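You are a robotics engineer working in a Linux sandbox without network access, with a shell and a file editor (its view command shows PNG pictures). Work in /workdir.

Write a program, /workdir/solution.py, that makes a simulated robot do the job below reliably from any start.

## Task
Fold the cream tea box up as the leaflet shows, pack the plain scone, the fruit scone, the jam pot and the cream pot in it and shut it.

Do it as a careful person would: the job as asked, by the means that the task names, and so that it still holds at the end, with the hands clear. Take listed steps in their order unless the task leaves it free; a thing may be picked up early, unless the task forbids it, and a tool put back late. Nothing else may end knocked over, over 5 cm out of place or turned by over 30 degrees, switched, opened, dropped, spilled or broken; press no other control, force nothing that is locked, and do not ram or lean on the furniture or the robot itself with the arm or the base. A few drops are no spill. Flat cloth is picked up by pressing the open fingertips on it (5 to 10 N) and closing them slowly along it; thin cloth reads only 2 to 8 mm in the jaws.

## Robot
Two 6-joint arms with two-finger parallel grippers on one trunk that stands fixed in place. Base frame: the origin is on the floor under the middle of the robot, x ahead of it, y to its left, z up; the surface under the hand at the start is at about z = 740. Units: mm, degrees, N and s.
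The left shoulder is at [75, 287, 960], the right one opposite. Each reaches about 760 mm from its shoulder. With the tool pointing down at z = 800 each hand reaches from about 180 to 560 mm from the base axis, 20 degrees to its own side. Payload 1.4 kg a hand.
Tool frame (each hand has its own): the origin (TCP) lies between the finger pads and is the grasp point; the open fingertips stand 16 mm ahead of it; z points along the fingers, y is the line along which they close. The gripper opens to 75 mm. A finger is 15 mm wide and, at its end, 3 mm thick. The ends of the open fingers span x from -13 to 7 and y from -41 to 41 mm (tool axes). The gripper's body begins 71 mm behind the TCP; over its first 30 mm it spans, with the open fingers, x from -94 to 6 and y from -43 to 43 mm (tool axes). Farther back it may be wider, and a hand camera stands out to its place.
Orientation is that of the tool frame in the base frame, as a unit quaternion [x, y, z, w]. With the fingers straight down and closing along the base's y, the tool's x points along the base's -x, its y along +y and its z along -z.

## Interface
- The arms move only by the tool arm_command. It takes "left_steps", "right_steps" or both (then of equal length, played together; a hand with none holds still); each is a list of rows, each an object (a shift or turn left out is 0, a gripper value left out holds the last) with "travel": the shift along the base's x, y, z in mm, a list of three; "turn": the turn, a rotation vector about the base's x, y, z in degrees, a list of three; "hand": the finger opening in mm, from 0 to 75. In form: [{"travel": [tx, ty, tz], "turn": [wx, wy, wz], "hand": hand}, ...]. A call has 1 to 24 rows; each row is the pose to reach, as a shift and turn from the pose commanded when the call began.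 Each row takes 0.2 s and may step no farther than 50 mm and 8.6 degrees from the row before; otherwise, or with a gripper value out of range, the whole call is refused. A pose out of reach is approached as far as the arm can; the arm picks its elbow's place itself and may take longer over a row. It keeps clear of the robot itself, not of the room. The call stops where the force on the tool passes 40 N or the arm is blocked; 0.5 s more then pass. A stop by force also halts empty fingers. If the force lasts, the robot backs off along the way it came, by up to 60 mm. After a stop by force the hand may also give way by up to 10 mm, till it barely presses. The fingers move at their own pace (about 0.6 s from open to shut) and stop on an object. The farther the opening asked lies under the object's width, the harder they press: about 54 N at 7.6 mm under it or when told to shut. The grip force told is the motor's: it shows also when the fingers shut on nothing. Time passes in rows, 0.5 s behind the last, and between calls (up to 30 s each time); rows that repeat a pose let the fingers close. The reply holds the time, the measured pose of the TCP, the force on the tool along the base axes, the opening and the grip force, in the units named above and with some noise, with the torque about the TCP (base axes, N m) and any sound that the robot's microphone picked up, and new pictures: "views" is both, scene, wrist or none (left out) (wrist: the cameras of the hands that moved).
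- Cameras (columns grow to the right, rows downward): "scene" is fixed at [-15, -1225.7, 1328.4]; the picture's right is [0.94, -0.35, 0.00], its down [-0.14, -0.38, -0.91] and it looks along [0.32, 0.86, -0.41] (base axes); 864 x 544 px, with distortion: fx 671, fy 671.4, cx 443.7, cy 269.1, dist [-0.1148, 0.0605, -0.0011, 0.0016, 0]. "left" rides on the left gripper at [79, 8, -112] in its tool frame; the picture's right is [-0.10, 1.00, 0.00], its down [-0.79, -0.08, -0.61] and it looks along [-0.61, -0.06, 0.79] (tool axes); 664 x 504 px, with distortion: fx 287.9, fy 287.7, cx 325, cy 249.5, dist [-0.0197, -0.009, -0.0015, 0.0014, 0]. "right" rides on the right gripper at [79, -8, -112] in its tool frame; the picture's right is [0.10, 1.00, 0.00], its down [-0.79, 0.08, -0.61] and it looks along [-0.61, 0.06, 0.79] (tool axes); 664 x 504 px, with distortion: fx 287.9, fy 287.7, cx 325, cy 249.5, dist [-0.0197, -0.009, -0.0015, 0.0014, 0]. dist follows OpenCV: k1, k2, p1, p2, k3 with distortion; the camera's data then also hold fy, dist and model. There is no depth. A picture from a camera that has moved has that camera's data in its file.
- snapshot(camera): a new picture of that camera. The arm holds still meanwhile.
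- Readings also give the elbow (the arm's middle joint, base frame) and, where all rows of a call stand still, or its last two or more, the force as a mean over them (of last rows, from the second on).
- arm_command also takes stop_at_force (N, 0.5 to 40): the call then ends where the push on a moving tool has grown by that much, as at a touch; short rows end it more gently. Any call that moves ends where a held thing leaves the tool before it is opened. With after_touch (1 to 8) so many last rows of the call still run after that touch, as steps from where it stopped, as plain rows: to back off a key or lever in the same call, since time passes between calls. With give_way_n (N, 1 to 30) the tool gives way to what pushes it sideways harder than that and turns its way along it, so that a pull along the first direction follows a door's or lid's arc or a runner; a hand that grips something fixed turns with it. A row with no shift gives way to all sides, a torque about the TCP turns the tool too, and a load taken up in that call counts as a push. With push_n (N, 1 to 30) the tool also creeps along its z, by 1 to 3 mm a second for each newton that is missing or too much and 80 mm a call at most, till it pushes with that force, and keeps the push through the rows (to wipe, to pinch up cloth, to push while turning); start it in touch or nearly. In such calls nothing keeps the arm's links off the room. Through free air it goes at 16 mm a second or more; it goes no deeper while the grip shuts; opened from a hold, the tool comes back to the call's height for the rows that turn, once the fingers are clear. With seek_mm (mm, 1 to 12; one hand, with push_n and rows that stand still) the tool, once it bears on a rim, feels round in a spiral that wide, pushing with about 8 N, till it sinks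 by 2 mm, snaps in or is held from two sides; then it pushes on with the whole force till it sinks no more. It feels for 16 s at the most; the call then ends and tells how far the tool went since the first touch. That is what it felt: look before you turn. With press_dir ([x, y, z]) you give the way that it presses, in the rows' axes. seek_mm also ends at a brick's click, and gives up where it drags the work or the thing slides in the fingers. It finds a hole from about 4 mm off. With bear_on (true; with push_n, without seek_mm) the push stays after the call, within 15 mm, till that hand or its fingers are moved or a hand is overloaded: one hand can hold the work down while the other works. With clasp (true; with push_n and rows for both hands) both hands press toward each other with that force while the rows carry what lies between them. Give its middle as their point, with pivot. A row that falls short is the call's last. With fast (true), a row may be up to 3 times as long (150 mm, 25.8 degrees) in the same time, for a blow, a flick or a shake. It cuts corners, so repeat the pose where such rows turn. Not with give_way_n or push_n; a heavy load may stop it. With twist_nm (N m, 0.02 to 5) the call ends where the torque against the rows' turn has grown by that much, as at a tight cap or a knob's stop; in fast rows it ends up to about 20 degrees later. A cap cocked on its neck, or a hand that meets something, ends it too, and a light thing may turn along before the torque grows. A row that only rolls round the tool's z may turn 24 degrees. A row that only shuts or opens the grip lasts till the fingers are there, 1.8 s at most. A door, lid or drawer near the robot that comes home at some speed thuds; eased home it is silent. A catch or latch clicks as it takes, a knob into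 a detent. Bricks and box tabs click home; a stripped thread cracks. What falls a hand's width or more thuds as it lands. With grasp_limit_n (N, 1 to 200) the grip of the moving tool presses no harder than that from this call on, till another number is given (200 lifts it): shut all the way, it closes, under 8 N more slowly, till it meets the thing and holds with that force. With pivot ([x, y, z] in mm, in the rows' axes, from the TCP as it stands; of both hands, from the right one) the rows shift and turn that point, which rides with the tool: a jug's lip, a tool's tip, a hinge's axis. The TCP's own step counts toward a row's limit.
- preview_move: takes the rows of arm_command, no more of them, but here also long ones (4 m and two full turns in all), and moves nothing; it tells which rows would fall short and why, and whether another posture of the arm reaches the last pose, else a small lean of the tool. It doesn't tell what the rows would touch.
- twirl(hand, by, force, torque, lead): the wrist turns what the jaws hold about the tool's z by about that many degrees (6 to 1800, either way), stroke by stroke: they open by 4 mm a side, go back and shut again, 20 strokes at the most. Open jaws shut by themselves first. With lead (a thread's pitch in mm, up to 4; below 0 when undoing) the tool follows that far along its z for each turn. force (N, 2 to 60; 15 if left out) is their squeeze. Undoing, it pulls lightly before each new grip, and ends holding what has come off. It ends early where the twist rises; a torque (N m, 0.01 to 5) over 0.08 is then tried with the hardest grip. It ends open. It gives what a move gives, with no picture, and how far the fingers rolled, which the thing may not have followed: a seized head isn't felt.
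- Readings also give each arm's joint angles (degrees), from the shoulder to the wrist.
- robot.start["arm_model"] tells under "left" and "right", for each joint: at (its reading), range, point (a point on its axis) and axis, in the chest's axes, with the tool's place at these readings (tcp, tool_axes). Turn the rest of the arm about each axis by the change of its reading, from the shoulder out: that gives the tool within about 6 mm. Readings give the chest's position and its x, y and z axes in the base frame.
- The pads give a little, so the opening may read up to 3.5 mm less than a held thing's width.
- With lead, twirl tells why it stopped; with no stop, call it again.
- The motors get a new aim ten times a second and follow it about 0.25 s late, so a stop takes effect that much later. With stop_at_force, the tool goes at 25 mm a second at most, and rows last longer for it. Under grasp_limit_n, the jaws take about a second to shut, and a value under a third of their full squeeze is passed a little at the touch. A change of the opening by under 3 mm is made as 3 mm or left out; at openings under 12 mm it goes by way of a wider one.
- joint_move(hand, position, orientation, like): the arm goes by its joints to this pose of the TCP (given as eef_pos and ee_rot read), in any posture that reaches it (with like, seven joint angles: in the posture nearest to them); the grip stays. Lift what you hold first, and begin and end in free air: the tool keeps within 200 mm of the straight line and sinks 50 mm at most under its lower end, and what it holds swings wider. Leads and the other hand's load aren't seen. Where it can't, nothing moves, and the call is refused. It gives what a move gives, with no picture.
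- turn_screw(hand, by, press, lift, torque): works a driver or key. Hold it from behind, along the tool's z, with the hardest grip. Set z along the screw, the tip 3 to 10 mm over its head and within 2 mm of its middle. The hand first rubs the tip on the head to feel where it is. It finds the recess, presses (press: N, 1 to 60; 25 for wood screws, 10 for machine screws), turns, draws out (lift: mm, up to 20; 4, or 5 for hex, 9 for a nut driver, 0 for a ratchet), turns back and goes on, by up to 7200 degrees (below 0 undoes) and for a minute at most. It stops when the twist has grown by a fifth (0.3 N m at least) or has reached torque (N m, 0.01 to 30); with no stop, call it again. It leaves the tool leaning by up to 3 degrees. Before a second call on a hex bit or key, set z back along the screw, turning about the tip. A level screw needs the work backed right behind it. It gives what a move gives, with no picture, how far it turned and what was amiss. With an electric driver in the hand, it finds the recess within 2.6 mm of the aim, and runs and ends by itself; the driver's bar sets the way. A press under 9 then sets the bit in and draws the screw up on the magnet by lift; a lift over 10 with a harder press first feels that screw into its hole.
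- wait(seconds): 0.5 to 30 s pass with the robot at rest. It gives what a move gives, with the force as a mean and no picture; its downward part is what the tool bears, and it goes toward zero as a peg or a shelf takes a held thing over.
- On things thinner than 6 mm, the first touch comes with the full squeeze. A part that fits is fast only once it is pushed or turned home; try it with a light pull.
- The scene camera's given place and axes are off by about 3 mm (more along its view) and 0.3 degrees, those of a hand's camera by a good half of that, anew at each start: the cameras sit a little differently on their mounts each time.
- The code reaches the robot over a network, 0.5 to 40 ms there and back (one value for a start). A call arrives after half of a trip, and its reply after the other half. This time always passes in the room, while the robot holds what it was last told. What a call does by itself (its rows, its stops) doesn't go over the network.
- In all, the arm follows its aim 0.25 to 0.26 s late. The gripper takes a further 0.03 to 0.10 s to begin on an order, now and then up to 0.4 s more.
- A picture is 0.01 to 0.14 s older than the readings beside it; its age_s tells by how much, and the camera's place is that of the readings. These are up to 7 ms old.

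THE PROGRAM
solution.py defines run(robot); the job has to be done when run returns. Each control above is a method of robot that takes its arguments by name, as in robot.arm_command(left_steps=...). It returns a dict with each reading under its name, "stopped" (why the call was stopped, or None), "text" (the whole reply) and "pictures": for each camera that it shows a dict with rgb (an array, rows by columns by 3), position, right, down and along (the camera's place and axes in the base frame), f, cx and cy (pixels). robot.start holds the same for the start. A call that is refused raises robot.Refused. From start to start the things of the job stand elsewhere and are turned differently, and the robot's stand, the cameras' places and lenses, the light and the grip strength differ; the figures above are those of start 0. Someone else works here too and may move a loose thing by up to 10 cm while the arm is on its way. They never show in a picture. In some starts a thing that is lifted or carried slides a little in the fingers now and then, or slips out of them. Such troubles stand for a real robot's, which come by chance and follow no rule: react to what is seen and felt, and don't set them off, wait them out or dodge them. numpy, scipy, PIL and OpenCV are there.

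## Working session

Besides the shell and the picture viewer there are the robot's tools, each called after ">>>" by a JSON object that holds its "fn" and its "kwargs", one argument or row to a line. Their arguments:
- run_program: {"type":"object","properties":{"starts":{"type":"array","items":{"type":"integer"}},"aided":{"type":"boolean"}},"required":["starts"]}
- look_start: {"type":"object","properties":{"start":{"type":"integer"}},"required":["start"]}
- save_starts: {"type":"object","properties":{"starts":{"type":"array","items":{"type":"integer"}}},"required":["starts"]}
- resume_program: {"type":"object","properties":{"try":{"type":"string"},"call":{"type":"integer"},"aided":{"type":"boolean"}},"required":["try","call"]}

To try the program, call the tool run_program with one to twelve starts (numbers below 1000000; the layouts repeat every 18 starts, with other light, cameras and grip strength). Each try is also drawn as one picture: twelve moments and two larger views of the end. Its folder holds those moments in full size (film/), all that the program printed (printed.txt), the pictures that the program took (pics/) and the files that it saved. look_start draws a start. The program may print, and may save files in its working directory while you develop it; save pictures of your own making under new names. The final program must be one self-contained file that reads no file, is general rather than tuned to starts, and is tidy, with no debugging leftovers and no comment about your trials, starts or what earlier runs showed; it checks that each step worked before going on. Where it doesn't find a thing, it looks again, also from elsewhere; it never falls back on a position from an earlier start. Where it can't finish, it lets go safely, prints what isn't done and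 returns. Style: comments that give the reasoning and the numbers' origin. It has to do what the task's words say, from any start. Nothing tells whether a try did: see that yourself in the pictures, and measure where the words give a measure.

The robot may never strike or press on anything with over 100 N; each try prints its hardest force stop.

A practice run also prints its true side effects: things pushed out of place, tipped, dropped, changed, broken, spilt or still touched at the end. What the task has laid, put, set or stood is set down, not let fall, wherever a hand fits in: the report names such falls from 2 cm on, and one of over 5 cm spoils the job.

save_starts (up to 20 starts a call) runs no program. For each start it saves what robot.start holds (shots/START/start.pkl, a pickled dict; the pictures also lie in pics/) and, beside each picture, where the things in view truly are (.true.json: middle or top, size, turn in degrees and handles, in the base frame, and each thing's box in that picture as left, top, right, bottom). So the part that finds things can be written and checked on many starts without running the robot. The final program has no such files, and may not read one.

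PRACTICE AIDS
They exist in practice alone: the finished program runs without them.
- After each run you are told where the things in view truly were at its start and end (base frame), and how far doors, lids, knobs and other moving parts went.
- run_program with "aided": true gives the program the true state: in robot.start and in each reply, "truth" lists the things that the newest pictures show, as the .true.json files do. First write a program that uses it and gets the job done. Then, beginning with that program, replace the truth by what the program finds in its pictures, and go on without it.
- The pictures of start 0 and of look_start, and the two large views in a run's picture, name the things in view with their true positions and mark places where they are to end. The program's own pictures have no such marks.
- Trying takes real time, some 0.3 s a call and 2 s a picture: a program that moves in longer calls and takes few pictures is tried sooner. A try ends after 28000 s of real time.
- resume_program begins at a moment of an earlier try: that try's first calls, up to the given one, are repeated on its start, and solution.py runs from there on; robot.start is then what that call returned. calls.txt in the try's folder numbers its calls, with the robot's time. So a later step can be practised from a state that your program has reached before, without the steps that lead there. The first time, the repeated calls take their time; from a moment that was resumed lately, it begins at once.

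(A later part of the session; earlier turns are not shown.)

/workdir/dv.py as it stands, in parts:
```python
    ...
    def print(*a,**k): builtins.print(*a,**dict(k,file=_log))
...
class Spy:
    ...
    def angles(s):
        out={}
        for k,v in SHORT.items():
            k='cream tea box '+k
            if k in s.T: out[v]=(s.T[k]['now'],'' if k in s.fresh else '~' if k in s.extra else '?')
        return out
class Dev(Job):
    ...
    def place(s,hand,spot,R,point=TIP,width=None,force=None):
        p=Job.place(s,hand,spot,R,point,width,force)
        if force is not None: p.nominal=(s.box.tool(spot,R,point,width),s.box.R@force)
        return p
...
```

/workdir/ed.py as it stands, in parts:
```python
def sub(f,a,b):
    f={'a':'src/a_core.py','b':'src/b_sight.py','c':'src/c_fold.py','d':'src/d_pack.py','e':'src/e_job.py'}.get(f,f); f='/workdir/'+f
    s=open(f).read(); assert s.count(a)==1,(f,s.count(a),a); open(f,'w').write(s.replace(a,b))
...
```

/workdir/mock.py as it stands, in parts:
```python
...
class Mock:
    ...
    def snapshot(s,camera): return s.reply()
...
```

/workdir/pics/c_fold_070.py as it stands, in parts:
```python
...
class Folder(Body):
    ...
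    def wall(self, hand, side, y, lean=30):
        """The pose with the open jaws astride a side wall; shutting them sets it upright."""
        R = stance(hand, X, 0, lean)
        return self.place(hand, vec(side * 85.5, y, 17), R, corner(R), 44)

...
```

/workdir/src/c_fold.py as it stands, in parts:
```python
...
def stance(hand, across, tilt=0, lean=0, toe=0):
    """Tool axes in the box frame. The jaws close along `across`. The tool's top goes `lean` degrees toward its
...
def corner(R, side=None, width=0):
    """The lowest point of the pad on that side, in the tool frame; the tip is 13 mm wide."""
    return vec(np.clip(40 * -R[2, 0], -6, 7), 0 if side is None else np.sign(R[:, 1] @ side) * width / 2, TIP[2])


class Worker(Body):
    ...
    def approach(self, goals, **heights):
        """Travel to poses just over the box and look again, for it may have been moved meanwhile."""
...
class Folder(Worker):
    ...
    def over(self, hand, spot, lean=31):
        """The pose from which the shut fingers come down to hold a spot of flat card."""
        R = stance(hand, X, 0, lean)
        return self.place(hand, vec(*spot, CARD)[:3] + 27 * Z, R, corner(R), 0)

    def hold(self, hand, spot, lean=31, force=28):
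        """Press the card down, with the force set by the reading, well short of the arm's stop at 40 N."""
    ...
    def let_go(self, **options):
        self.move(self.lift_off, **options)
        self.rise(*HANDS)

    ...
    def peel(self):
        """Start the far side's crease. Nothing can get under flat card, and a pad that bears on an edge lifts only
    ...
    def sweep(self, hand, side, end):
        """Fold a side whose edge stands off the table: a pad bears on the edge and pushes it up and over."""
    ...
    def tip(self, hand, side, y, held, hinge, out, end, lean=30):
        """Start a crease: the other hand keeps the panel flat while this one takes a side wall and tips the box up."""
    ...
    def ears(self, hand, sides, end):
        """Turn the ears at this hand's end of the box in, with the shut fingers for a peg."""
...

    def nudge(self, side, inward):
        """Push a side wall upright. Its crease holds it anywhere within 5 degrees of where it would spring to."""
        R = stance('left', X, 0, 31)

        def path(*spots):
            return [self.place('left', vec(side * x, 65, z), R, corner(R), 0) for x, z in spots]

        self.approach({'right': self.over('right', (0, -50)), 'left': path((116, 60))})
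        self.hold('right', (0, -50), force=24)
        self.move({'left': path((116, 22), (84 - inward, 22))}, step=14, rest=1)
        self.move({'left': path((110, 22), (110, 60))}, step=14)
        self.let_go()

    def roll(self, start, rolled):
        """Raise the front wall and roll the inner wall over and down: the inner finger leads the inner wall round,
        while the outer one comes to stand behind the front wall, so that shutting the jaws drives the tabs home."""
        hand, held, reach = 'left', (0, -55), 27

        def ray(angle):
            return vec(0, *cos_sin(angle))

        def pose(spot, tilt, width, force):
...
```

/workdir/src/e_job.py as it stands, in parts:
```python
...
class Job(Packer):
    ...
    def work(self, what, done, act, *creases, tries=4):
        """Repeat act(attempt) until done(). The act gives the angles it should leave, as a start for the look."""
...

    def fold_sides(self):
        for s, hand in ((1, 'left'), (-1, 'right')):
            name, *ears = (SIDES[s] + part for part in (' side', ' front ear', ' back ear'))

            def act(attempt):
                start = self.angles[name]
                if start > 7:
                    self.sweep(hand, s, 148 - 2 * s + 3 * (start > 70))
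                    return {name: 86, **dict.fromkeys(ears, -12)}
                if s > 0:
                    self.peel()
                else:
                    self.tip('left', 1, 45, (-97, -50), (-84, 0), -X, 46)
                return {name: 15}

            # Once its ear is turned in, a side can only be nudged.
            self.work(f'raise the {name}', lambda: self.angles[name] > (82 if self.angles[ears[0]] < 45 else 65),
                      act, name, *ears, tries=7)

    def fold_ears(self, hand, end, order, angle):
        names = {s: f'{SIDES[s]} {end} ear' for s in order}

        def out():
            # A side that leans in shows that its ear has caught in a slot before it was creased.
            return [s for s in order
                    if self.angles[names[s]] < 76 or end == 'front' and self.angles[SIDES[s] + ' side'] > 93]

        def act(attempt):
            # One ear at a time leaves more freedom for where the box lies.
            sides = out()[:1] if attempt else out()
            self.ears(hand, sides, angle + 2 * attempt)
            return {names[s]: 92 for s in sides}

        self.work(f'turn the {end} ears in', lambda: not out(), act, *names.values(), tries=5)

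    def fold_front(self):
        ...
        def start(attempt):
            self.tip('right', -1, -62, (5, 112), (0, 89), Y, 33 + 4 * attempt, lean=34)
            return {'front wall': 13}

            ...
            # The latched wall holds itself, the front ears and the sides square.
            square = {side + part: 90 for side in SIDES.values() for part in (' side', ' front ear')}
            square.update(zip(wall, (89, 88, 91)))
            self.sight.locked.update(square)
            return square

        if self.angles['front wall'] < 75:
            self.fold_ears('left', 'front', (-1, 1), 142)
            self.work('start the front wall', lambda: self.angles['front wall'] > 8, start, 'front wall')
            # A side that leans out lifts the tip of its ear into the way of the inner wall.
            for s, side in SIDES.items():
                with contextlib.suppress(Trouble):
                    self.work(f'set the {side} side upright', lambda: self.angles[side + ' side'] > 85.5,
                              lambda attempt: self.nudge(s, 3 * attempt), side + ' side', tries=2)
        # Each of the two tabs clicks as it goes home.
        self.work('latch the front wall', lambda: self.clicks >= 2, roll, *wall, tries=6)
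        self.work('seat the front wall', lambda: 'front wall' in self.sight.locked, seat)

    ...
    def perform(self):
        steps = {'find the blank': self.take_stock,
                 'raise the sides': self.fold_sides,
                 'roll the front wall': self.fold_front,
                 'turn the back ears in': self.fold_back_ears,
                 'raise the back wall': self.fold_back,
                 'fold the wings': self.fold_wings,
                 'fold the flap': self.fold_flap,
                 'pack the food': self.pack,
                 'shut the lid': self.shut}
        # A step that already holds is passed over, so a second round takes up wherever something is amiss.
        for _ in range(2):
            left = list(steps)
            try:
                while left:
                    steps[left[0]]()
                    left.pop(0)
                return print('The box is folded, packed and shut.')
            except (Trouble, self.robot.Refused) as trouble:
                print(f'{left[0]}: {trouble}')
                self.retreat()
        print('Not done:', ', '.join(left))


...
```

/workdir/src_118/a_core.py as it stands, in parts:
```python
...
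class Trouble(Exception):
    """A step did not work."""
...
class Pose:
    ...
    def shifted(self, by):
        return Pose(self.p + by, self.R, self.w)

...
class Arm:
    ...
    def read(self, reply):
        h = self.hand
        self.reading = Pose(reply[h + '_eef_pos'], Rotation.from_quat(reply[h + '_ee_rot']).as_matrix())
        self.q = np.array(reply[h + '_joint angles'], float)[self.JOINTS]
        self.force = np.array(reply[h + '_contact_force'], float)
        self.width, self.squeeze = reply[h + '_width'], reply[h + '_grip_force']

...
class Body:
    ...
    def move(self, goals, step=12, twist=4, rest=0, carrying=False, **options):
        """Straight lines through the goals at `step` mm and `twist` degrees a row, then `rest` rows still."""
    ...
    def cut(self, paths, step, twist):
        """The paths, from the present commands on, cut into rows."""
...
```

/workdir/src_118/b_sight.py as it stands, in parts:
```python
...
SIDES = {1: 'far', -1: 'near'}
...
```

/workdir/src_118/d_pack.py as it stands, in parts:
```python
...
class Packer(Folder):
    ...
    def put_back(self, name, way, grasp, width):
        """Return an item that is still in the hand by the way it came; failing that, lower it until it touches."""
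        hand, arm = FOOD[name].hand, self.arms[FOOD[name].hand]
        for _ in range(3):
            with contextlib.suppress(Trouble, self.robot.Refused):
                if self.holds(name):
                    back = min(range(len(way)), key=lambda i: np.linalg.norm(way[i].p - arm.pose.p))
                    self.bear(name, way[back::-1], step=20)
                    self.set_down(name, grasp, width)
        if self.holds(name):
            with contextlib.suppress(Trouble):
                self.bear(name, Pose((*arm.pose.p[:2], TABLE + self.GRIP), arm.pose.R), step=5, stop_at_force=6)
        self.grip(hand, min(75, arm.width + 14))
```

```bash
cd /workdir; awk '/TIP left 1 45/{p=1} p{print} /SWEEP right/{if(p) exit}' runs/119_start239/log.txt | cut -c1-330; cat dv.py
```

```text
77 127s TIP left 1 45 46
81 132s    approach  [91 61] box[384.9  10.5] 0.4 err[ 2.4 -1.4] -0.3
      held RS=36 LS=96 BW=11 F [ 3.9 -0.5 -1.6] [-0.1 -4.  24.7]
   ! 89 arm_command ['stopped in row 8 (left hand): the held thing left the tool; the commanded pose is now the measured one']
raise the near side: stopped in row 8 (left hand): the held thing left the tool; the commanded pose is now the measured one
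96 163s    inspect  [91 90] box[370.9   1.5] 3.1 err[ 2.1 -1.2] -0.4 RS=15/14 LS=60/60? LFE=-6/-8 LBE=-7/-3?
96 163s SWEEP right -1 150
# development wrapper: logging, comparison with the truth, checkpoints for resume
import sys,pickle,glob,os,copy,time,traceback
for _f in sorted(glob.glob('/workdir/src/*.py')): exec(compile(open(_f).read().replace('\ndef run(','\ndef real_run('),_f,'exec'))
import builtins
if 'MOCK' not in globals():
    _log=open('log.txt','w',buffering=1)
    def print(*a,**k): builtins.print(*a,**dict(k,file=_log))
def main(robot,f,state=None):
    d=Dev(robot,state)
    try: f(d); builtins.print('done')
    except Exception as e: traceback.print_exc(file=_log); builtins.print('FAILED',repr(e))
np.set_printoptions(suppress=True,linewidth=200,precision=1)
SHORT={'right side':'RS','left side':'LS','right front ear':'RFE','left front ear':'LFE','right back ear':'RBE','left back ear':'LBE','front wall':'FW','wall top':'WT','inner wall':'IW','back wall':'BW','lid':'LID','lid flap':'FL','right lid wing':'RW','left lid wing':'LW'}
MINE={v:k.replace('right','near').replace('left','far').replace('lid ','') for k,v in SHORT.items()}
class Spy:
    "wraps the robot, keeps the truth"
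    def __init__(s,robot):
        s.r=robot; s.start=dict(robot.start); s.Refused=robot.Refused; s.T={}; s.n=0; s.fresh=set(); s.see(s.start); s.last=s.start
        if 'arm_model' not in s.start: s.start['arm_model']=pickle.load(open('/workdir/shots/0/start.pkl','rb'))['arm_model']
    def see(s,r):
        if r.get('truth') is not None and 'clock' in r:
            s.fresh={t['name'] for t in r['truth']}; s.T.update({t['name']:t for t in r['truth']}); s.derive()
        s.clock=r.get('clock',getattr(s,'clock',0))
    def derive(s):
        N='cream tea box '; s.extra=set()
        if N[:-1] not in s.fresh: return
        loc=lambda n,k:s.pose().local(s.T[N+n][k])[1:]-(0,1.3)
        put=lambda n,a:(s.T.setdefault(N+n,{'axis':[-1,0,0]}).update(now=a),s.extra.add(N+n))
        hinge=None
        if N+'lid' in s.fresh: hinge=loc('lid','pivot')
        elif N+'lid flap' in s.fresh:
            v=loc('lid flap','pivot')-(-89,0); L=np.linalg.norm(v)
            lid=np.degrees(np.arccos(np.clip((L*L-43.2**2-168**2)/2/43.2/168,-1,1)))
            if N+'back wall' not in s.fresh: put('back wall',np.degrees(np.arctan2(v[1],-v[0])-np.arcsin(168*np.sin(np.radians(lid))/L))%360)
            put('lid',lid)
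        if hinge is not None and N+'back wall' not in s.fresh: put('back wall',np.degrees(np.arctan2(hinge[1],-89-hinge[0])))
    extra=()
    def __getattr__(s,k):
        def f(**kw):
            r=getattr(s.r,k)(**kw); s.n+=1; s.see(r)
            if 'left_eef_pos' in r: s.last=r
            ex=[l for l in r['text'].split('\n') if l and not l.startswith(('left_','right_','chest','clock','every row','left joints','right joints','pic'))]
            if ex and k!='snapshot': print('   !',s.n,k,str(ex)[:200])
            return r
        return f
    def pose(s):
        b=s.T['cream tea box']; c=b['centre']; yaw=b['yaw']%360-180
        for n,sg in (('cream tea box back wall',-1),('cream tea box front wall',1)):
            if n in s.fresh:
                a=s.T[n]['axis']; yaw=np.clip(np.degrees(np.arctan2(sg*a[1],sg*a[0])),yaw-.5,yaw+.5)
        return Pose((c[0],c[1],740),turn(Z,yaw))
    def angles(s):
        out={}
        for k,v in SHORT.items():
            k='cream tea box '+k
            if k in s.T: out[v]=(s.T[k]['now'],'' if k in s.fresh else '~' if k in s.extra else '?')
        return out
class Dev(Job):
    SAVE=('sight','room','clicks','gauge','notes')
    def __init__(s,robot,state=None):
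        Job.__init__(s,Spy(robot)); s.spy=s.robot; s.mock=type(robot).__name__=='Mock'; s.gauge=None; s.shown={}; s.notes={}; s.log=[]; s.dir=os.getcwd()
        if s.mock:
            for a in s.arms.values(): a.fault[:]=0
        if state:
            d=[pickle.load(open(f,'rb')) for f in glob.glob(f'/workdir/runs/{state}/ck_*.pkl')]; d=min(d,key=lambda d:abs(d['clock']-s.spy.clock)); print('resumed',d['tag'],d['clock'],s.spy.clock)
            g=s.sight; g.faults[:]=d['faults']; g.doubt=d['doubt']; g.levers=d['levers']; g.locked=set(d.get('locked',g.locked)); g.box=g.kept=Pose(*d['box']); s.angles.update(d['angles'])
            s.room=Room.__new__(Room); s.room.__dict__.update(d['room']); s.clicks=d['clicks']; s.gauge=d['gauge'] and Pose(*d['gauge']); s.spy.T={**d['T'],**s.spy.T}; s.spy.n=d['n']; s.notes=d['notes']
            s.__dict__.update(d.get('more',{})); s.berth=Pose(*(d.get('berth') or d['box']))
            for h,a in s.arms.items():
                new=Arm(d['start'],h); a.__dict__.update({k:v for k,v in new.__dict__.items() if k in('home','range','points','axes','tool')}); a.command=Pose(*d['cmd'][h])
            s.spy.start.update(d['start'])
    def state(s):
        g=s.sight; P=lambda p:p and (p.p,p.R)
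        return dict(clock=s.spy.clock,n=s.spy.n,faults=g.faults.copy(),doubt=g.doubt.copy(),levers=g.levers,locked=set(g.locked),box=P(g.kept),angles=dict(s.angles),room=s.room and s.room.__dict__,clicks=s.clicks,gauge=P(s.gauge),T=copy.deepcopy(s.spy.T),notes=s.notes,
                    cmd={h:P(a.command) for h,a in s.arms.items()},start={k:v for k,v in s.spy.start.items() if k not in('pictures','truth')},more={k:getattr(s,k) for k in('packed','seen') if hasattr(s,k)},berth=P(s.berth))
    def checkpoint(s,tag):
        if not s.mock: pickle.dump(dict(s.state(),tag=tag),open(f'ck_{s.spy.n:04d}.pkl','wb'))
    def true_box(s):
        t=s.spy.pose(); return Pose(s.gauge.at(t.p),s.gauge.R@t.R)
    def report(s,full=False):
        out=f'box{s.box.p[:2]} {s.box.yaw:.1f}'; T=s.spy.angles()
        if 'cream tea box' in s.spy.T and not s.mock:
            if s.gauge is None: t=s.spy.pose(); R=s.box.R@t.R.T; s.gauge=Pose(s.box.p-R@t.p,R)
            t=s.true_box(); out+=f' err{t.local(s.box.p)[:2]} {s.box.yaw-t.yaw:.1f}'
        for k,n in MINE.items():
            a=s.angles[n]; t,q=T.get(k,(a,'?')); old=s.shown.get(k,(0,0))
            if abs(a-old[0])>2.5 or abs(t-old[1])>2.5 or (abs(a-t)>4 and q!='?') or (full and abs(a)>2): out+=f' {k}={a:.0f}/{t:.0f}{q}'; s.shown[k]=(a,t)
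        return out
    def say(s,tag,*hands,point=TIP):
        print(s.spy.n,f'{s.spy.clock:.0f}s',tag,*[f"{h[0].upper()}{s.box.local(s.arms[h].pose.at(point))} F{s.arms[h].force@s.box.R} w{s.arms[h].width}" for h in hands],
              ' '.join(f'{k}={t:.1f}{q}' for k,(t,q) in s.spy.angles().items() if k in s.watch),('tb'+str(s.box.local(s.true_box().p)[:2])) if s.gauge else '',s.tab() if 'IW' in s.watch else '')
    watch=()
    def shot(s,*cams):
        for c in cams: s.robot.snapshot(camera=c)
    def views(s,cameras=HANDS):
        pics={c:s.robot.snapshot(camera=c)['pictures'][c] for c in cameras}
        s.entry=dict(s.state(),room=None,pics={c:dict(p,rgb=cv2.imencode('.png',np.asarray(p['rgb']))[1]) for c,p in pics.items()},reply={k:v for k,v in s.spy.last.items() if k not in('pictures','truth')},truth=s.spy.angles(),creases=(),caller=sys._getframe(1).f_code.co_name)
        s.entry['n']=s.spy.n; pickle.dump(s.entry,open(f'look_{s.spy.n:04d}.pkl','wb'))
        return [s.sight.view(c,p) for c,p in pics.items()]
    def survey(s):
        if s.mock:
            s.sight.release(s.spy.pose()); s.room=Room.__new__(Room); s.room.edge=0; s.room.free=np.full((10,10),99.); return
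        if s.room: return
        Job.survey(s); print(s.spy.n,'survey',s.report(),'edge',s.room.edge,*[a.fault[16:19] for a in s.arms.values()]); s.checkpoint('survey')
    def look(s,views,creases=(),need=.35):
        if s.mock: return True
        t=time.time(); s.entry.update(need=need,creases=creases,caller=sys._getframe(1).f_code.co_name); pickle.dump(s.entry,open(f'look_{s.spy.n:04d}.pkl','wb'))
        ok=s.sight.update(views,creases,need); sh=copy.deepcopy(s.sight).fit(copy.deepcopy(views),(2,),learn=False)
        print(s.spy.n,f'{s.spy.clock:.0f}s','  ',s.entry['caller'],'' if ok else 'FAILED',np.round(np.array(sh)*100).astype(int),s.report())
        if s.trust:
            for k,(t,q) in s.spy.angles().items():
                if q!='?' and abs(s.angles[MINE[k]]-t)>s.trust: print('   OVERRIDE',k); s.angles[MINE[k]]=t
        return ok
    trust=0
    def inspect(s,*c): Job.inspect(s,*c); s.checkpoint('inspect')
    def touch(s,*a): z=Job.touch(s,*a); print('   floor',round(z,1)); return z
    def lay(s,*a,**k):
        if not s.mock: Job.lay(s,*a,**k)
    def place(s,hand,spot,R,point=TIP,width=None,force=None):
        p=Job.place(s,hand,spot,R,point,width,force)
        if force is not None: p.nominal=(s.box.tool(spot,R,point,width),s.box.R@force)
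        return p
    def move(s,goals,**kw):
        if s.mock:
            for h,g in goals.items():
                g=g[-1] if isinstance(g,list) else g; n=getattr(g,'nominal',None)
                s.spy.r.actual[h]=n and (s.arms[h].as_read(n[0]),-n[1]+3*Z)
        r=Job.move(s,goals,**kw)
        if s.trace: s.say('mv',*s.trace)
        return r
    trace=()
    def grip(s,hand,width,limit=200):
        r=Job.grip(s,hand,width,limit)
        if s.trace: s.say(f'grip {width}/{limit}',*s.trace)
        return r
    def tab(s):
        T=s.spy.angles(); a=np.cumsum([T[k][0] for k in('FW','WT','IW')]); v=lambda a:vec(*cos_sin(a))
        return 'tab'+str(vec(89,1.35)+43*v(a[0])+6.7*v(a[1])+44.2*v(a[2]))
    def wait(s,seconds):
        Job.wait(s,seconds)
        if seconds>=3 and not s.mock:
            T=s.spy.angles(); print('      held',*[f'{k}={t:.0f}{q}' for k,(t,q) in T.items() if abs(t-s.angles[MINE[k]])>6 and q!='?'],'F',*[a.force@s.box.R for a in s.arms.values()])
    def item(s,name):
        t=s.spy.T.get(name)
        return None if t is None or s.gauge is None else s.gauge.at(t['centre'])
    def slid(s,name,view,width):
        r=Job.slid(s,name,view,width); a=s.arms[FOOD[name].hand]; t=s.spy.T.get(name); t=a.pose.p[2]-21-t['foot_top_z'][0] if t else 99
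        if r>5 or abs(r-t)>4: print(s.spy.n,'   slid',round(r),'true',round(t),'w',a.width,width)
        return r
    def glimpse(s,name,hand):
        f,m=Job.glimpse(s,name,hand); t=s.item(name); T=s.spy.T.get(name,{})
        print(s.spy.n,f'{s.spy.clock:.0f}s  see',name[:5],f if f is None else np.round(f),f'{m:.2f}','' if t is None or f is None else f'err{(f-t)[:2]} z{T["foot_top_z"][0]:.0f}','' if name in s.spy.fresh else 'stale',f'TILT{T["tilt"]}' if T.get('tilt',0)>5 else '')
        return f,m
    def bear(s,name,poses,**k):
        try: Job.bear(s,name,poses,**k)
        finally:
            a=s.arms[FOOD[name].hand]; t=s.item(name)
            if t is None or np.linalg.norm(t-a.pose.p+(0,0,6))>7 or not s.holds(name): print(s.spy.n,'   bear z',round(a.pose.p[2]-740),'w',a.width,None if t is None else np.round(t-a.pose.p),'tilt',s.spy.T.get(name,{}).get('tilt'),'' if name in s.spy.fresh else 'stale')
def _logged(name):
    f=getattr(Job,name)
    def g(s,*a,**k):
        print(s.spy.n,f'{s.spy.clock:.0f}s',name.upper(),*[np.round(x.p[:2]) if isinstance(x,Pose) else round(x) if isinstance(x,float) else x for x in a if not isinstance(x,(tuple,np.ndarray))])
        r=f(s,*a,**k)
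        if name=='roll' and s.mock: s.clicks=2
        return r
    setattr(Dev,name,g)
for _n in ('slide','haul','peel','sweep','tip','ears','nudge','roll','seat','bend','raise_wall','shut_lid','carry'):
    if hasattr(Job,_n): _logged(_n)

STEPS=('survey','fold_sides','fold_front','fold_back_ears','fold_back','fold_wings','fold_flap','pack','shut')
def whole(d,first='survey',last='shut'):
    if (first,last)==('survey','shut'): d.perform()
    else:
        for n in STEPS[STEPS.index(first):STEPS.index(last)+1]: getattr(d,n)()
    d.shot('scene'); print('END',d.report(True))
```

```bash
cd /workdir; python3 - <<'E'
import glob,re,collections
cnt=collections.Counter(); 
for f in sorted(glob.glob('runs/*/log.txt')):
    r=f.split('/')[1]
    if int(r[:3])<90: continue
    L=open(f).read().split('\n'); cur=None
    for i,l in enumerate(L):
        m=re.match(r'(\d+) \d+s ([A-Z_]{4,})\b(.*)',l)
        if m:
            cur=m.group(2)+m.group(3); 
            if m.group(2) in('TIP','BEND','HAUL'): cnt[cur[:16] if m.group(2)!='HAUL' else 'HAUL']+=1
        if cur and cur.startswith(('TIP','BEND','HAUL')) and ('left the tool' in l and l.startswith('   !') or 'not in the hand' in l):
            nxt=[x for x in L[i:i+8] if 'inspect' in x][:1]
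            print(r,cur,'|',l.strip()[:60],'|',nxt and nxt[0][-110:])
print(cnt)
E
```

```text
113_start224 HAUL [386.  26.] 44 | ! 319 arm_command ['stopped in row 16 (left hand): the held  | 327 551s    inspect  [88 86] box[384.7  24.9] -0.3 err[ 0.  -1.1] -0.4 BW=6/5~ LID=-3/-1
113_start225 HAUL [386. 104.] 44 | ! 247 arm_command ['stopped in row 13 (left hand): the held  | []
119_start239 HAUL [380.  50.] 44 | ! 255 arm_command ['stopped in row 12 (left hand): the held  | 289 458s    inspect  [93 88] box[378.6  45.5] -0.0 err[ 2.9 -1.2] -0.2 LFE=88/84 WT=49/34 IW=56/72
119_start239 HAUL [380.  50.] 44 | ! 256 arm_command ['stopped in row 3 (left hand): the held t | 289 458s    inspect  [93 88] box[378.6  45.5] -0.0 err[ 2.9 -1.2] -0.2 LFE=88/84 WT=49/34 IW=56/72
Counter({'HAUL': 199, 'BEND far wing 1 ': 23, 'BEND near wing -': 20, 'BEND flap 1 98': 19})
```

```bash
cd /workdir; python3 - <<'E'
import glob,re,collections
cnt=collections.Counter(); 
for f in sorted(glob.glob('runs/*/log.txt')):
    r=f.split('/')[1]
    if int(r[:3])<90: continue
    L=open(f).read().split('\n'); cur=None
    for i,l in enumerate(L):
        m=re.match(r'(\d+) \d+s ([A-Z_]{3,})\b(.*)',l)
        if m:
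            cur=m.group(2)+m.group(3); 
            if m.group(2) in('TIP','BEND','HAUL'): cnt[cur[:16] if m.group(2)!='HAUL' else 'HAUL']+=1
        if cur and cur.startswith(('TIP','BEND')) and ('left the tool' in l and l.startswith('   !') or 'not in the hand' in l):
            nxt=[x for x in L[i:i+8] if 'inspect' in x][:1]
            print(r,cur,'|',l.strip()[:60],'|',nxt and nxt[0][-110:])
print(cnt)
E
echo; for f in runs/1[01]*/log.txt runs/09*/log.txt; do n=$(grep -c NUDGE $f); [ $n -gt 0 ] && echo -n "$(basename $(dirname $f)):$n "; done
```

```text
095_start183 TIP left -1 -30 38 | ! 363 arm_command ['stopped in row 6 (left hand): the held t | []
113_start225 TIP left -1 42 50 | ! 247 arm_command ['stopped in row 13 (left hand): the held  | []
118_start230 TIP left 1 45 46 | ! 74 arm_command ['stopped in row 13 (left hand): the held t | 82 141s    inspect  [89 91] box[376.2 123. ] -7.7 err[ 1.  -1.4] -0.0 RS=-0/5 RFE=4/0
118_start230 TIP left 1 45 46 | raise the near side: the card is not in the hand | 82 141s    inspect  [89 91] box[376.2 123. ] -7.7 err[ 1.  -1.4] -0.0 RS=-0/5 RFE=4/0
119_start239 TIP left 1 45 46 | ! 89 arm_command ['stopped in row 8 (left hand): the held th | 96 163s    inspect  [91 90] box[370.9   1.5] 3.1 err[ 2.1 -1.2] -0.4 RS=15/14 LS=60/60? LFE=-6/-8 LBE=-7/-3?
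Counter({'HAUL': 199, 'TIP left 1 45 46': 94, 'TIP right -1 -62': 87, 'TIP left -1 -30 ': 66, 'TIP left 1 0 43': 65, 'TIP left -1 0 43': 65, 'TIP left -1 42 5': 35, 'BEND far wing 1 ': 23, 'BEND near wing -': 20, 'BEND flap 1 98': 19, 'TIP left -1 45 5': 5, 'TIP left -1 62 5': 2, 'TIP left -1 42 4': 2})

102_start198:1 102_start199:1 102_start200:1 102_start202:1 102_start203:1 102_start205:1 102_start208:1 102_start209:1 102_start211:1 102_start212:1 102_start213:1 102_start215:1 107_start216:1 107_start217:1 107_start218:1 107_start219:1 107_start220:1 107_start221:1 107_start222:1 107_start223:1 113_start224:1 113_start225:1 113_start226:1 113_start227:1 113_start228:1 113_start229:1 118_start230:1 118_start231:1 118_start232:1 118_start233:1 118_start234:1 118_start235:1 118_start236:1 118_start242:1 119_start237:1 119_start238:1 119_start239:4 119_start240:1 119_start241:1 119_start243:1 090_start144:1 090_start145:1 090_start147:1 090_start148:1 090_start149:1 090_start150:1 090_start151:1 090_start153:1 090_start154:1 090_start157:1 090_start158:1 090_start160:1 092_start146:1 092_start147:1 092_start148:1 092_start149:1 092_start152:1 092_start153:1 092_start155:1 092_start159:1 092_start161:1 092_start164:1 092_start168:1 094_start153:1 094_start159:1 094_start161:1 094_start162:1 094_start163:1 094_start166:1 094_start169:1 094_start170:1 094_start172:1 094_start175:1 094_start176:1 095_start182:1 095_start183:1 095_start184:1 095_start185:1 095_start186:1 095_start187:1 095_start188:1 095_start189:1 095_start191:1 095_start192:1 095_start195:1 095_start196:1 
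```

```bash
cd /workdir; cat stub.sh; cat > solution.py <<'E'
def run(robot):
    for c in ('scene','left','right'):
        r=robot.snapshot(camera=c)
        if c=='scene':
            for t in r['truth']:
                if 'box' in t['name'] and ('side' in t['name'] or t['name'].endswith('box')): print(t['name'],t.get('centre'),t.get('now'),t.get('tilt'),t.get('yaw'),t.get('pivot'))
    print(robot.start['text'][:900])
E
```

```text
#!/bin/bash
# ./stub.sh "body of f(d)" [state]
printf 'def run(robot):\n    exec(open("/workdir/dv.py").read(),globals())\n    def f(d):\n        %s\n    main(robot,f%s)\n' "$1" "${2:+,'$2'}" > /workdir/solution.py
```

>>> {"fn": "resume_program", "kwargs": {
  "try": "119_start239",
  "call": 88,
  "aided": true
}}

```text
start 239: the program ran to its end; ended at 152 s after 3 calls; force stops 0; side effects: tea carton right side is still touched; tea carton left side is still touched; picture: runs/120_start239/film.png
truly, at the start (base frame, mm): cream tea box middle [485.0, -126.0, 741.0], turned -176.0 degrees; plain scone middle [474.0, 262.0, 760.0], turned 147.0 degrees; cream tea box inside top [485.0, -128.0, 743.0], turned -176.0 degrees; fruit scone middle [550.0, 213.0, 760.0], turned -173.0 degrees; jam pot middle [330.0, -477.0, 760.0], turned -113.0 degrees; cream pot middle [413.0, -512.0, 759.0], turned -113.0 degrees; cream tea box right back ear middle [387.0, -242.0, 741.0], turned to 0.0 degrees (shut 90.0, open 0.0); cream tea box right lid wing middle [403.0, -351.0, 741.0], turned to 0.0 degrees (shut 90.0, open 0.0); scone tray middle [512.0, 237.0, 745.0], turned -123.0 degrees; cream tea box right side middle [379.0, -133.0, 741.0], turned to 0.0 degrees (shut 90.0, open 0.0); cream tea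 box back wall middle [492.0, -237.0, 741.0], turned to -0.0 degrees (shut 90.0, open 0.0); cream tea box lid middle [498.0, -342.0, 741.0], turned to 0.0 degrees (shut 90.0, open 0.0); preserves tray middle [372.0, -494.0, 745.0], turned -113.0 degrees; cream tea box lid flap middle [505.0, -443.0, 741.0], turned to 0.0 degrees (shut 90.0, open 0.0); cream tea box right front ear middle [372.0, -20.0, 741.0], turned to -0.0 degrees (shut 90.0, open 0.0); cream tea box left back ear middle [597.0, -229.0, 741.0], turned to 0.0 degrees (shut 90.0, open 0.0)
truly, at the end (base frame, mm): cream tea box middle [389.0, 6.0, 758.0], turned -180.0 degrees; plain scone middle [474.0, 262.0, 760.0], turned 147.0 degrees; cream tea box inside top [389.0, 5.0, 760.0], turned -180.0 degrees; fruit scone middle [550.0, 213.0, 760.0], turned -173.0 degrees; jam pot middle [330.0, -477.0, 760.0], turned -113.0 degrees; cream pot middle [413.0, -512.0, 759.0], turned -113.0 degrees; cream tea box right side middle [285.0, 6.0, 741.0], turned to 11.6 degrees (shut 90.0, open 0.0); cream tea box right back ear middle [285.0, -104.0, 742.0], turned to 1.7 degrees (shut 90.0, open 0.0); cream tea box left side middle [465.0, 6.0, 796.0], turned to 94.9 degrees (shut 90.0, open 0.0); cream tea box left front ear middle [471.0, 118.0, 798.0], turned to -13.1 degrees (shut 90.0, open 0.0); cream tea box back wall middle [389.0, -104.0, 759.0], turned to 2.4 degrees (shut 90.0, open 0.0); cream tea box front wall middle [389.0, 117.0, 759.0], turned to 1.0 degrees (shut 90.0, open 0.0); cream tea box wall top middle [389.0, 142.0, 759.0], turned to -0.0 degrees (shut 90.0, open 0.0); cream tea box inner wall middle [389.0, 166.0, 760.0], turned to 0.3 degrees (shut 90.0, open 0.0); cream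 tea box left back ear middle [470.0, -103.0, 797.0], turned to -13.1 degrees (shut 90.0, open 0.0); cream tea box right front ear middle [285.0, 119.0, 742.0], turned to 0.0 degrees (shut 90.0, open 0.0)
truly, parts that move: cream tea box right back ear turns from 90 (shut) to 0 (open) degrees: 0 at the start, 0 to 1.7 on the way, 1.7 at the end; cream tea box right lid wing turns from 90 (shut) to 0 (open) degrees: 0 at the start, 0 to 2.7 on the way, 2.7 at the end; cream tea box right side turns from 90 (shut) to 0 (open) degrees: 0 at the start, -0.1 to 36.1 on the way, 11.6 at the end; cream tea box back wall turns from 90 (shut) to 0 (open) degrees: -0 at the start, -0.1 to 13.4 on the way, 2.4 at the end; cream tea box lid turns from 90 (shut) to 0 (open) degrees: 0 at the start, -0.2 to 0.1 on the way, -0.1 at the end; cream tea box lid flap turns from 90 (shut) to 0 (open) degrees: 0 at the start, 0 to 0.3 on the way, 0 at the end; cream tea box right front ear turns from 90 (shut) to 0 (open) degrees: -0 at the start, -0.1 to -0 on the way, 0 at the end; cream tea box left back ear turns from 90 (shut) to 0 (open) degrees: 0 at the start, -27.9 to 0.2 on the way, -13.1 at the end
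cream tea box [389.0, 6.0, 758.0] None 12 -180.0 None
cream tea box inside None None None -180.0 None
cream tea box right side [285.0, 6.0, 741.0] 11.6 None None [307.0, 6.0, 741.0]
cream tea box left side [465.0, 6.0, 796.0] 94.9 None None [471.0, 6.0, 775.0]
clock: 152.4
left_eef_pos: [449.6, 50.3, 839.7]
left_ee_rot: [0.691, 0.641, -0.062, 0.327]
left_contact_force: [-3.8, 2.6, -1.0]
left_torque: [-0.01, -0.05, 0.01]
left_width: 1.8
left_grip_force: 28.9
left_joint angles: [31.3, 25.6, 0.0, 113.8, 4.8, 73.6, -57.7]
left_elbow: [174.8, 230.1, 1197.9]
right_eef_pos: [287.9, -51.1, 755.9]
right_ee_rot: [-0.67, 0.694, 0.203, 0.167]
right_contact_force: [-0.2, -3.9, 24.3]
right_torque: [-0.01, -0.11, 0.04]
right_width: 0.0
right_grip_force: 34.3
right_joint angles: [40.5, 26.9, 0.0, 130.9, 3.1, 65.7, -43.4]
right_elbow: [165.9, -208.9, 1195.2]
left joints allow a turn about the tool's z of: [60.0, -180.0]
chest position: [-0.1, -0.3, 959.9]
chest axes: [[1.0, 0.0, 0.0002], [0.0, 1.0, 0.0], [-0.0002, 0.0, 1.0]]
```

```bash
cd /workdir; for f in runs/11[389]*/log.txt runs/107*/log.txt; do echo -n "$(basename $(dirname $f)) "; grep -A3 "TIP left 1 45" $f | grep held | cut -c1-90 | tr '\n' ' '; grep -A3 "TIP right -1 -62" $f | grep held | cut -c1-90| tr '\n' ' '; echo; done
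```

```text
113_start224       held FW=33 F [-1.   0.3 22.7] [-0.6 -3.7  1.7] 
113_start225       held RS=45 BW=16 F [ 3.   0.6 -2.4] [-0.8 -2.2 23. ]       held RS=89 FW=33 F [ 0.4 -0.4 22.5] [-1.8 -2.8 -3.3] 
113_start226       held RS=45 BW=15 F [ 2.6 -0.3 -1.1] [-1.  -3.6 22.6]       held RS=89 FW=33 F [-0.1  0.8 25.2] [-1.4 -3.   1. ] 
113_start227       held FW=32 F [-0.8  1.  23.3] [-0.  -1.9 -2.6] 
113_start228       held RS=45 BW=16 F [ 3.1  0.1 -1.2] [-0.6 -2.9 23.4]       held FW=33 F [-0.4  1.8 23. ] [-0.5 -2.   2.2] 
113_start229       held RS=45 BW=15 F [ 2.4  0.3 -2.3] [-0.8 -3.3 24.8]       held RS=89 FW=33 F [-0.8  0.5 24.5] [-1.1 -3.2  0.2] 
118_start230    ! 74 arm_command ['stopped in row 13 (left hand): the held thing left the tool; the com       held F [ 1.9 -0.5  0.2] [0.2 0.  3.6]       held RS=89 FW=33 F [-1.1  1.  24.8] [-0.6 -5.   2.8] 
118_start231       held RS=46 BW=15 F [ 2.4 -0.4 -2.5] [ 1.  -1.5 22.6]       held RS=89 FW=33 F [ 1.7  1.  26.9] [-1.1 -3.  -0.9] 
118_start232       held RS=89 FW=33 F [ 0.3  0.7 25.2] [-2.2 -2.9 -0.1] 
118_start233       held RS=45 BW=16 F [ 3.   0.7 -2.7] [ 0.6 -4.3 22.4]       held RS=89 FW=33 F [-0.3  1.2 26.3] [-0.3 -2.1 -2.2] 
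118_start234       held RS=45 BW=15 F [ 2.1 -0.1 -2.3] [-0.5 -2.1 22.1]       held FW=33 F [ 0.1  0.7 25.9] [-1.3 -3.1 -0.7] 
118_start235       held RS=45 BW=16 F [ 1.9 -0.6 -1.9] [-1.2 -3.2 24.7]       held FW=33 F [ 0.9  1.  24.8] [ 0.5 -3.2  1.1] 
118_start236       held RS=89 FW=33 F [-0.4  0.2 22.6] [ 0.8 -2.1  0.1] 
118_start242       held FW=33 F [-1.1  1.  26.6] [-0.3 -3.3  1.6] 
119_start237       held RS=45 BW=16 F [ 2.3  1.5 -2.7] [-0.4 -1.7 26.3]       held RS=89 FW=33 F [ 0.1  2.1 25.7] [-0.9 -2.1 -1.1] 
119_start238       held RS=89 FW=32 F [ 0.8  2.8 26.3] [-1.  -3.1  3.4] 
119_start239       held RS=36 LS=96 BW=11 F [ 3.9 -0.5 -1.6] [-0.1 -4.  24.7]    ! 89 arm_command ['stopped in row 8 (left hand): the held thing left the tool; the comm       held FW=33 F [-0.8  1.2 23. ] [-1.  -2.3 -0.3] 
119_start240       held RS=46 BW=15 F [ 3.  -1.1 -2.3] [-1.1 -2.  23.1]       held RS=89 FW=33 F [ 0.1 -0.4 23.4] [-1.2 -2.9 -0.2] 
119_start241       held RS=45 BW=16 F [ 1.8 -1.2 -1.6] [-1.5 -2.5 24.5]       held RS=89 FW=33 F [ 1.3  0.3 22.9] [-0.3 -3.7  1.6] 
119_start243       held RS=46 BW=16 F [ 2.3  0.  -2.7] [ 0.  -1.3 23. ]       held RS=89 FW=33 F [ 1.   0.8 23.1] [-1.4 -2.5 -1.2] 
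107_start216       held RS=45 BW=15 F [ 2.9  0.3 -2.2] [-0.7 -0.5 23.1]       held FW=33 F [-0.3  0.6 24.7] [-1.8 -2.  -1.3] 
107_start217       held RS=46 BW=16 F [ 3.7 -1.8 -3.1] [ 0.6 -3.1 24.8]       held FW=33 F [ 0.7  1.  26.4] [-0.1 -1.3  0.2] 
107_start218       held FW=33 F [ 0.4  2.4 22.4] [-1.6 -2.5 -2. ] 
107_start219       held RS=46 BW=16 F [ 3.4 -2.  -1.8] [-0.1 -3.  22.1]       held RS=89 FW=33 F [-0.3  1.8 24.1] [-0.6 -2.3 -0.5] 
107_start220       held FW=33 F [ 0.9  0.7 27. ] [ 0.2 -3.3 -1.5] 
107_start221       held RS=45 BW=15 F [ 4.  -1.2 -1.8] [-0.9 -2.5 22.9]       held FW=33 F [-0.  -0.4 24.2] [-1.4 -2.1  2.5] 
107_start222       held RS=46 BW=16 F [ 1.6 -0.3 -2. ] [ 0.1 -1.9 22.8]       held RS=88 FW=33 F [ 0.8 -0.3 22.8] [-1.2 -3.9 -1.1] 
107_start223       held RS=44 BW=16 F [ 3.6  1.2 -1.5] [-1.2 -3.1 24.7]       held RS=89 FW=33 F [-0.6  1.4 23.6] [-1.1 -3.  -0.7] 
```

```bash
cd /workdir
cat > /tmp/e1.py <<'E'
exec(open('/workdir/ed.py').read())
cut('e','    def fold_sides(self):','    def fold_ears(', '''    def fold_side(self, s):
        name, *ears = (SIDES[s] + part for part in (' side', ' front ear', ' back ear'))

        def act(attempt):
            start = self.angles[name]
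            if start > 7:
                self.sweep('left' if s > 0 else 'right', s, 148 - 2 * s + 3 * (start > 70))
                return {name: 86, **dict.fromkeys(ears, -12)}
            if s > 0:
                self.peel()
            else:
                self.fold_side(1)
                self.tip('left', 1, 45, (-97, -50), (-84, 0), -X, 46)
            return {name: 15}

        # Once its ear is turned in, a side can only be nudged.
        self.work(f'raise the {name}', lambda: self.angles[name] > 82 or self.angles[ears[0]] > 45,
                  act, name, *ears, tries=7)

    def fold_sides(self):
        # The box is tipped by its far side, which is bent back if it slides in the jaws; so that is checked again.
        for s in (1, -1, 1):
            self.fold_side(s)

    def square_side(self, s):
        """A side that leans out lifts the tip of its ear into the way of the inner wall."""
        name, ear = SIDES[s] + ' side', SIDES[s] + ' front ear'
        with contextlib.suppress(Trouble):
            self.work(f'set the {name} upright', lambda: self.angles[name] > 85.5,
                      lambda attempt: self.nudge(s, 3 * attempt), name, tries=2)
        if self.angles[name] < 82:
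            self.work(f'turn the {ear} out', lambda: self.angles[ear] < 25, lambda attempt: self.free_ear(s), name, ear)
            raise Trouble(f'the {name} has to be folded anew')

''')
cut('e',"            # A side that leans out lifts the tip","        # Each of the two tabs","""            for s in SIDES:
                self.square_side(s)
""")
sub('e','for _ in range(2):\n            left','for _ in range(3):\n            left')
cut('c','    def nudge(self','    def roll(self','''    def poke(self, *spots):
        """With the box held, lead the shut left fingers through these spots, at half the height of the walls."""
        R = stance('left', X, 0, 31)
        path = [self.place('left', (*spot, 22), R, corner(R), 0) for spot in spots]
        self.approach({'right': self.over('right', (0, -50)), 'left': path[0].shifted(38 * Z)})
        self.hold('right', (0, -50), force=24)
        self.move({'left': path + [path[-1].shifted(38 * Z)]}, step=14)
        self.let_go()

    def nudge(self, side, inward):
        """Push a side wall upright. Its crease holds it anywhere within 5 degrees of where it would spring to."""
        self.poke(*[(side * x, 65) for x in (116, 84 - inward, 84 - inward, 110)])

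    def free_ear(self, side):
        """Turn a front ear out again: the fingers come down behind it and go round its crease."""
        self.poke(*[(side * (90 - 32 * s), 90 + 32 * c) for c, s in map(cos_sin, range(130, -71, -20))])

''')
E
python3 /tmp/e1.py; cat ed.py; sed -i "s/'ears','nudge',/'ears','nudge','free_ear',/" dv.py; sed -n '/def update/,/^class Room/p' src/b_sight.py; sed -n '/    def tool/,/^$/p' src/a_core.py
```

```text
def sub(f,a,b):
    f={'a':'src/a_core.py','b':'src/b_sight.py','c':'src/c_fold.py','d':'src/d_pack.py','e':'src/e_job.py'}.get(f,f); f='/workdir/'+f
    s=open(f).read(); assert s.count(a)==1,(f,s.count(a),a); open(f,'w').write(s.replace(a,b))
def cut(f,a,z,b):
    "replace from a up to (not including) z"
    f={'a':'src/a_core.py','b':'src/b_sight.py','c':'src/c_fold.py','d':'src/d_pack.py','e':'src/e_job.py'}.get(f,f); f='/workdir/'+f
    s=open(f).read(); assert s.count(a)==1,(f,s.count(a),a); i=s.index(a); j=s.index(z,i+1) if z else len(s); open(f,'w').write(s[:i]+b+s[j:])
    def update(self, views, creases, need):
        """Take in new views, with the angles of these creases unknown, if the two best show `need` of their edges."""
        angles, kept, doubt = dict(self.angles), self.kept, self.doubt

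        def reset():
            self.angles.update(angles)
            self.box, self.kept, self.doubt = kept, kept, doubt.copy()
            for view in views:
                view.own[:] = 0
                view.aim(self.faults)

        def trial(box=None):
            reset()
            if box:
                self.release(box)
            self.fit(views, (9, 6, 3), creases, learn=False)
            for i, name in enumerate(creases):
                self.guess(views, name)
                if name == 'lid':       # the wings and the flap are small, and can be told only on a well-placed lid
                    self.fit(views, (4, 3, 2), creases[i + 1:], learn=False)
            return np.mean(sorted(self.fit(views, (4, 3, 2), learn=False))[-2:])

        share = trial()
        if share < 0.8:
            reset()
            moved = trial(self.search(views, kept, 120, 21, creases)[0])
            # A low camera hardly tells how far off the box is: one that was not touched is presumed to lie still.
            touched = doubt[-1, -1] > 50
            share = moved if moved > (share if touched else max(share + 0.15, 0.55)) else trial()
        if share < need:
            reset()
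            return False
        self.fit(views, (2, 2))
        return True


class Room:
    def tool(self, place, R, point=TIP, w=None):
        """The tool pose that puts a point of the tool at a place; place and R are given in this frame."""
        R = self.R @ R
        return Pose(self.at(place) - R @ point, R, w)
```

```bash
cd /workdir; cat > /tmp/e2.py <<'E'
exec(open('/workdir/ed.py').read())
sub('e',"""            self.work('start the front wall', lambda: self.angles['front wall'] > 8, start, 'front wall')
""","""            # Should the near side have been bent back, the jaws could not straddle it a second time.
            self.work('start the front wall', lambda: self.angles['front wall'] > 8 or self.angles['near side'] < 72,
                      start, 'front wall')
""")
E
python3 /tmp/e2.py; grep -n "^SIDES" src/*.py; ./stub.sh "whole(d,'fold_sides','fold_front')" 119_start239
```

```text
src/b_sight.py:18:SIDES = {1: 'far', -1: 'near'}
```

>>> {"fn": "resume_program", "kwargs": {
  "try": "119_start239",
  "call": 96,
  "aided": true
}}

```text
start 239: the program ran to its end; ended at 380 s after 123 calls; force stops 0; side effects: none; picture: runs/121_start239/film.png
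truly, at the start (base frame, mm): cream tea box middle [485.0, -126.0, 741.0], turned -176.0 degrees; plain scone middle [474.0, 262.0, 760.0], turned 147.0 degrees; cream tea box inside top [485.0, -128.0, 743.0], turned -176.0 degrees; fruit scone middle [550.0, 213.0, 760.0], turned -173.0 degrees; jam pot middle [330.0, -477.0, 760.0], turned -113.0 degrees; cream pot middle [413.0, -512.0, 759.0], turned -113.0 degrees; cream tea box right back ear middle [387.0, -242.0, 741.0], turned to 0.0 degrees (shut 90.0, open 0.0); cream tea box right lid wing middle [403.0, -351.0, 741.0], turned to 0.0 degrees (shut 90.0, open 0.0); scone tray middle [512.0, 237.0, 745.0], turned -123.0 degrees; cream tea box right side middle [379.0, -133.0, 741.0], turned to 0.0 degrees (shut 90.0, open 0.0); cream tea box back wall middle [492.0, -237.0, 741.0], turned to -0.0 degrees (shut 90.0, open 0.0); cream tea box lid middle [498.0, -342.0, 741.0], turned to 0.0 degrees (shut 90.0, open 0.0); preserves tray middle [372.0, -494.0, 745.0], turned -113.0 degrees; cream tea box lid flap middle [505.0, -443.0, 741.0], turned to 0.0 degrees (shut 90.0, open 0.0); cream tea box right front ear middle [372.0, -20.0, 741.0], turned to -0.0 degrees (shut 90.0, open 0.0); cream tea box left back ear middle [597.0, -229.0, 741.0], turned to 0.0 degrees (shut 90.0, open 0.0)
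truly, at the end (base frame, mm): cream tea box middle [380.0, 9.0, 742.0], turned -179.0 degrees; plain scone middle [474.0, 262.0, 760.0], turned 147.0 degrees; cream tea box inside top [380.0, 7.0, 743.0], turned -179.0 degrees; fruit scone middle [550.0, 213.0, 760.0], turned -173.0 degrees; jam pot middle [330.0, -477.0, 760.0], turned -113.0 degrees; cream pot middle [413.0, -512.0, 759.0], turned -113.0 degrees; cream tea box wall top middle [379.0, 95.0, 785.0], turned to 89.5 degrees (shut 90.0, open 0.0); cream tea box right front ear middle [322.0, 94.0, 763.0], turned to 89.5 degrees (shut 90.0, open 0.0); cream tea box inner wall middle [379.0, 91.0, 763.0], turned to 89.5 degrees (shut 90.0, open 0.0); cream tea box front wall middle [379.0, 98.0, 763.0], turned to 89.3 degrees (shut 90.0, open 0.0); cream tea box right back ear middle [292.0, -102.0, 763.0], turned to -12.8 degrees (shut 90.0, open 0.0); cream tea box right side middle [296.0, 8.0, 763.0], turned to 89.1 degrees (shut 90.0, open 0.0); cream tea box lid middle [383.0, -207.0, 741.0], turned to 0.1 degrees (shut 90.0, open 0.0); cream tea box right lid wing middle [287.0, -212.0, 742.0], turned to 1.2 degrees (shut 90.0, open 0.0); cream tea box back wall middle [382.0, -102.0, 742.0], turned to -0.1 degrees (shut 90.0, open 0.0); cream tea box left side middle [465.0, 10.0, 763.0], turned to 89.1 degrees (shut 90.0, open 0.0)
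truly, parts that move: cream tea box right back ear turns from 90 (shut) to 0 (open) degrees: 0 at the start, -27.9 to 1.7 on the way, -12.8 at the end; cream tea box right lid wing turns from 90 (shut) to 0 (open) degrees: 0 at the start, 0 to 2.5 on the way, 1.2 at the end; cream tea box right side turns from 90 (shut) to 0 (open) degrees: 0 at the start, 0 to 146.2 on the way, 89.1 at the end; cream tea box back wall turns from 90 (shut) to 0 (open) degrees: -0 at the start, -1.7 to 2.4 on the way, -0.1 at the end; cream tea box lid turns from 90 (shut) to 0 (open) degrees: 0 at the start, -0.3 to 1.5 on the way, 0.1 at the end; cream tea box lid flap turns from 90 (shut) to 0 (open) degrees: 0 at the start, 0 to 0.1 on the way, 0 at the end; cream tea box right front ear turns from 90 (shut) to 0 (open) degrees: -0 at the start, -27.9 to 141.4 on the way, 89.5 at the end; cream tea box left back ear turns from 90 (shut) to 0 (open) degrees: 0 at the start, -74 to 0 on the way, -41.2 at the end
done
```

```bash
cd /workdir; python3 lg.py 121_start239; ./stub.sh "whole(d)" 119_start239
```

```text
resumed i 162.7 162.7 | 96 SWEEP left 1 146 | 96 SLIDE [380 14] | 100 a [86 88] box[370.7 1 ] 3.1 RS=9/14? LS=60/60 LFE=-10/-8 LBE=-8/-3? | 107 i [89 89] (377,10) 0.9 RS=17/14 | 111 a [91 49] (377,10) 0.9 RS=13/14 LBE=-11/-9 | held LS=159 LFE=-74 LBE=-74 | 123 i [93 92] (377,11) 1.0 RS=16/14? LS=95/95 LFE=-42/-41 LBE=-41/-41 | 123 SWEEP right -1 150 | 127 a [92 61] (377,10) 1.0 RS=12/14 LW=3/1? | held RS=146 RFE=-28 RBE=-28 | 139 i [94 93] (378,10) 1.3 RS=88/87 RFE=-17/-13 RBE=-13/-13 | 139 EARS left [-1, 1] 142 | 143 a [93 65] (377,10) 1.4 RFE=-13/-13 | held RFE=141 | held LS=86 RFE=84 LFE=148 | 159 i [93 90] (377,10) 1.3 RS=82/82 LS=86/86? RFE=85/84 LFE=89/88 | 159 TIP right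 -1 -62 33 | held RS=89 FW=33 | 178 i [92 88] (376,12) 1.6 RS=87/87 FW=12/12 | 178 ROLL 12 1 | ! 189 ['stopped in row 7 (left hand): the held thing left the tool | ! 197 ['heard: click, click'] | 206 i [88 91] (376,12) 1.5 LS=90/89? RFE=85/90 FW=90/89 WT=82/82 IW=99/97 | 206 SEAT | 210 a [84 73] (376,11) 1.4 RFE=85/90 | 218 i [89 92] (375,11) 1.5 RS=90/89 RFE=90/90 WT=88/90 IW=91/90 | END (375,11) 1.5 RS=90/89 LS=90/89? RFE=90/90 LFE=90/90 RBE=-13/-13 LBE=-41/-41? FW=89/89 WT=88/90 IW=91/90 LW=3/1?
```

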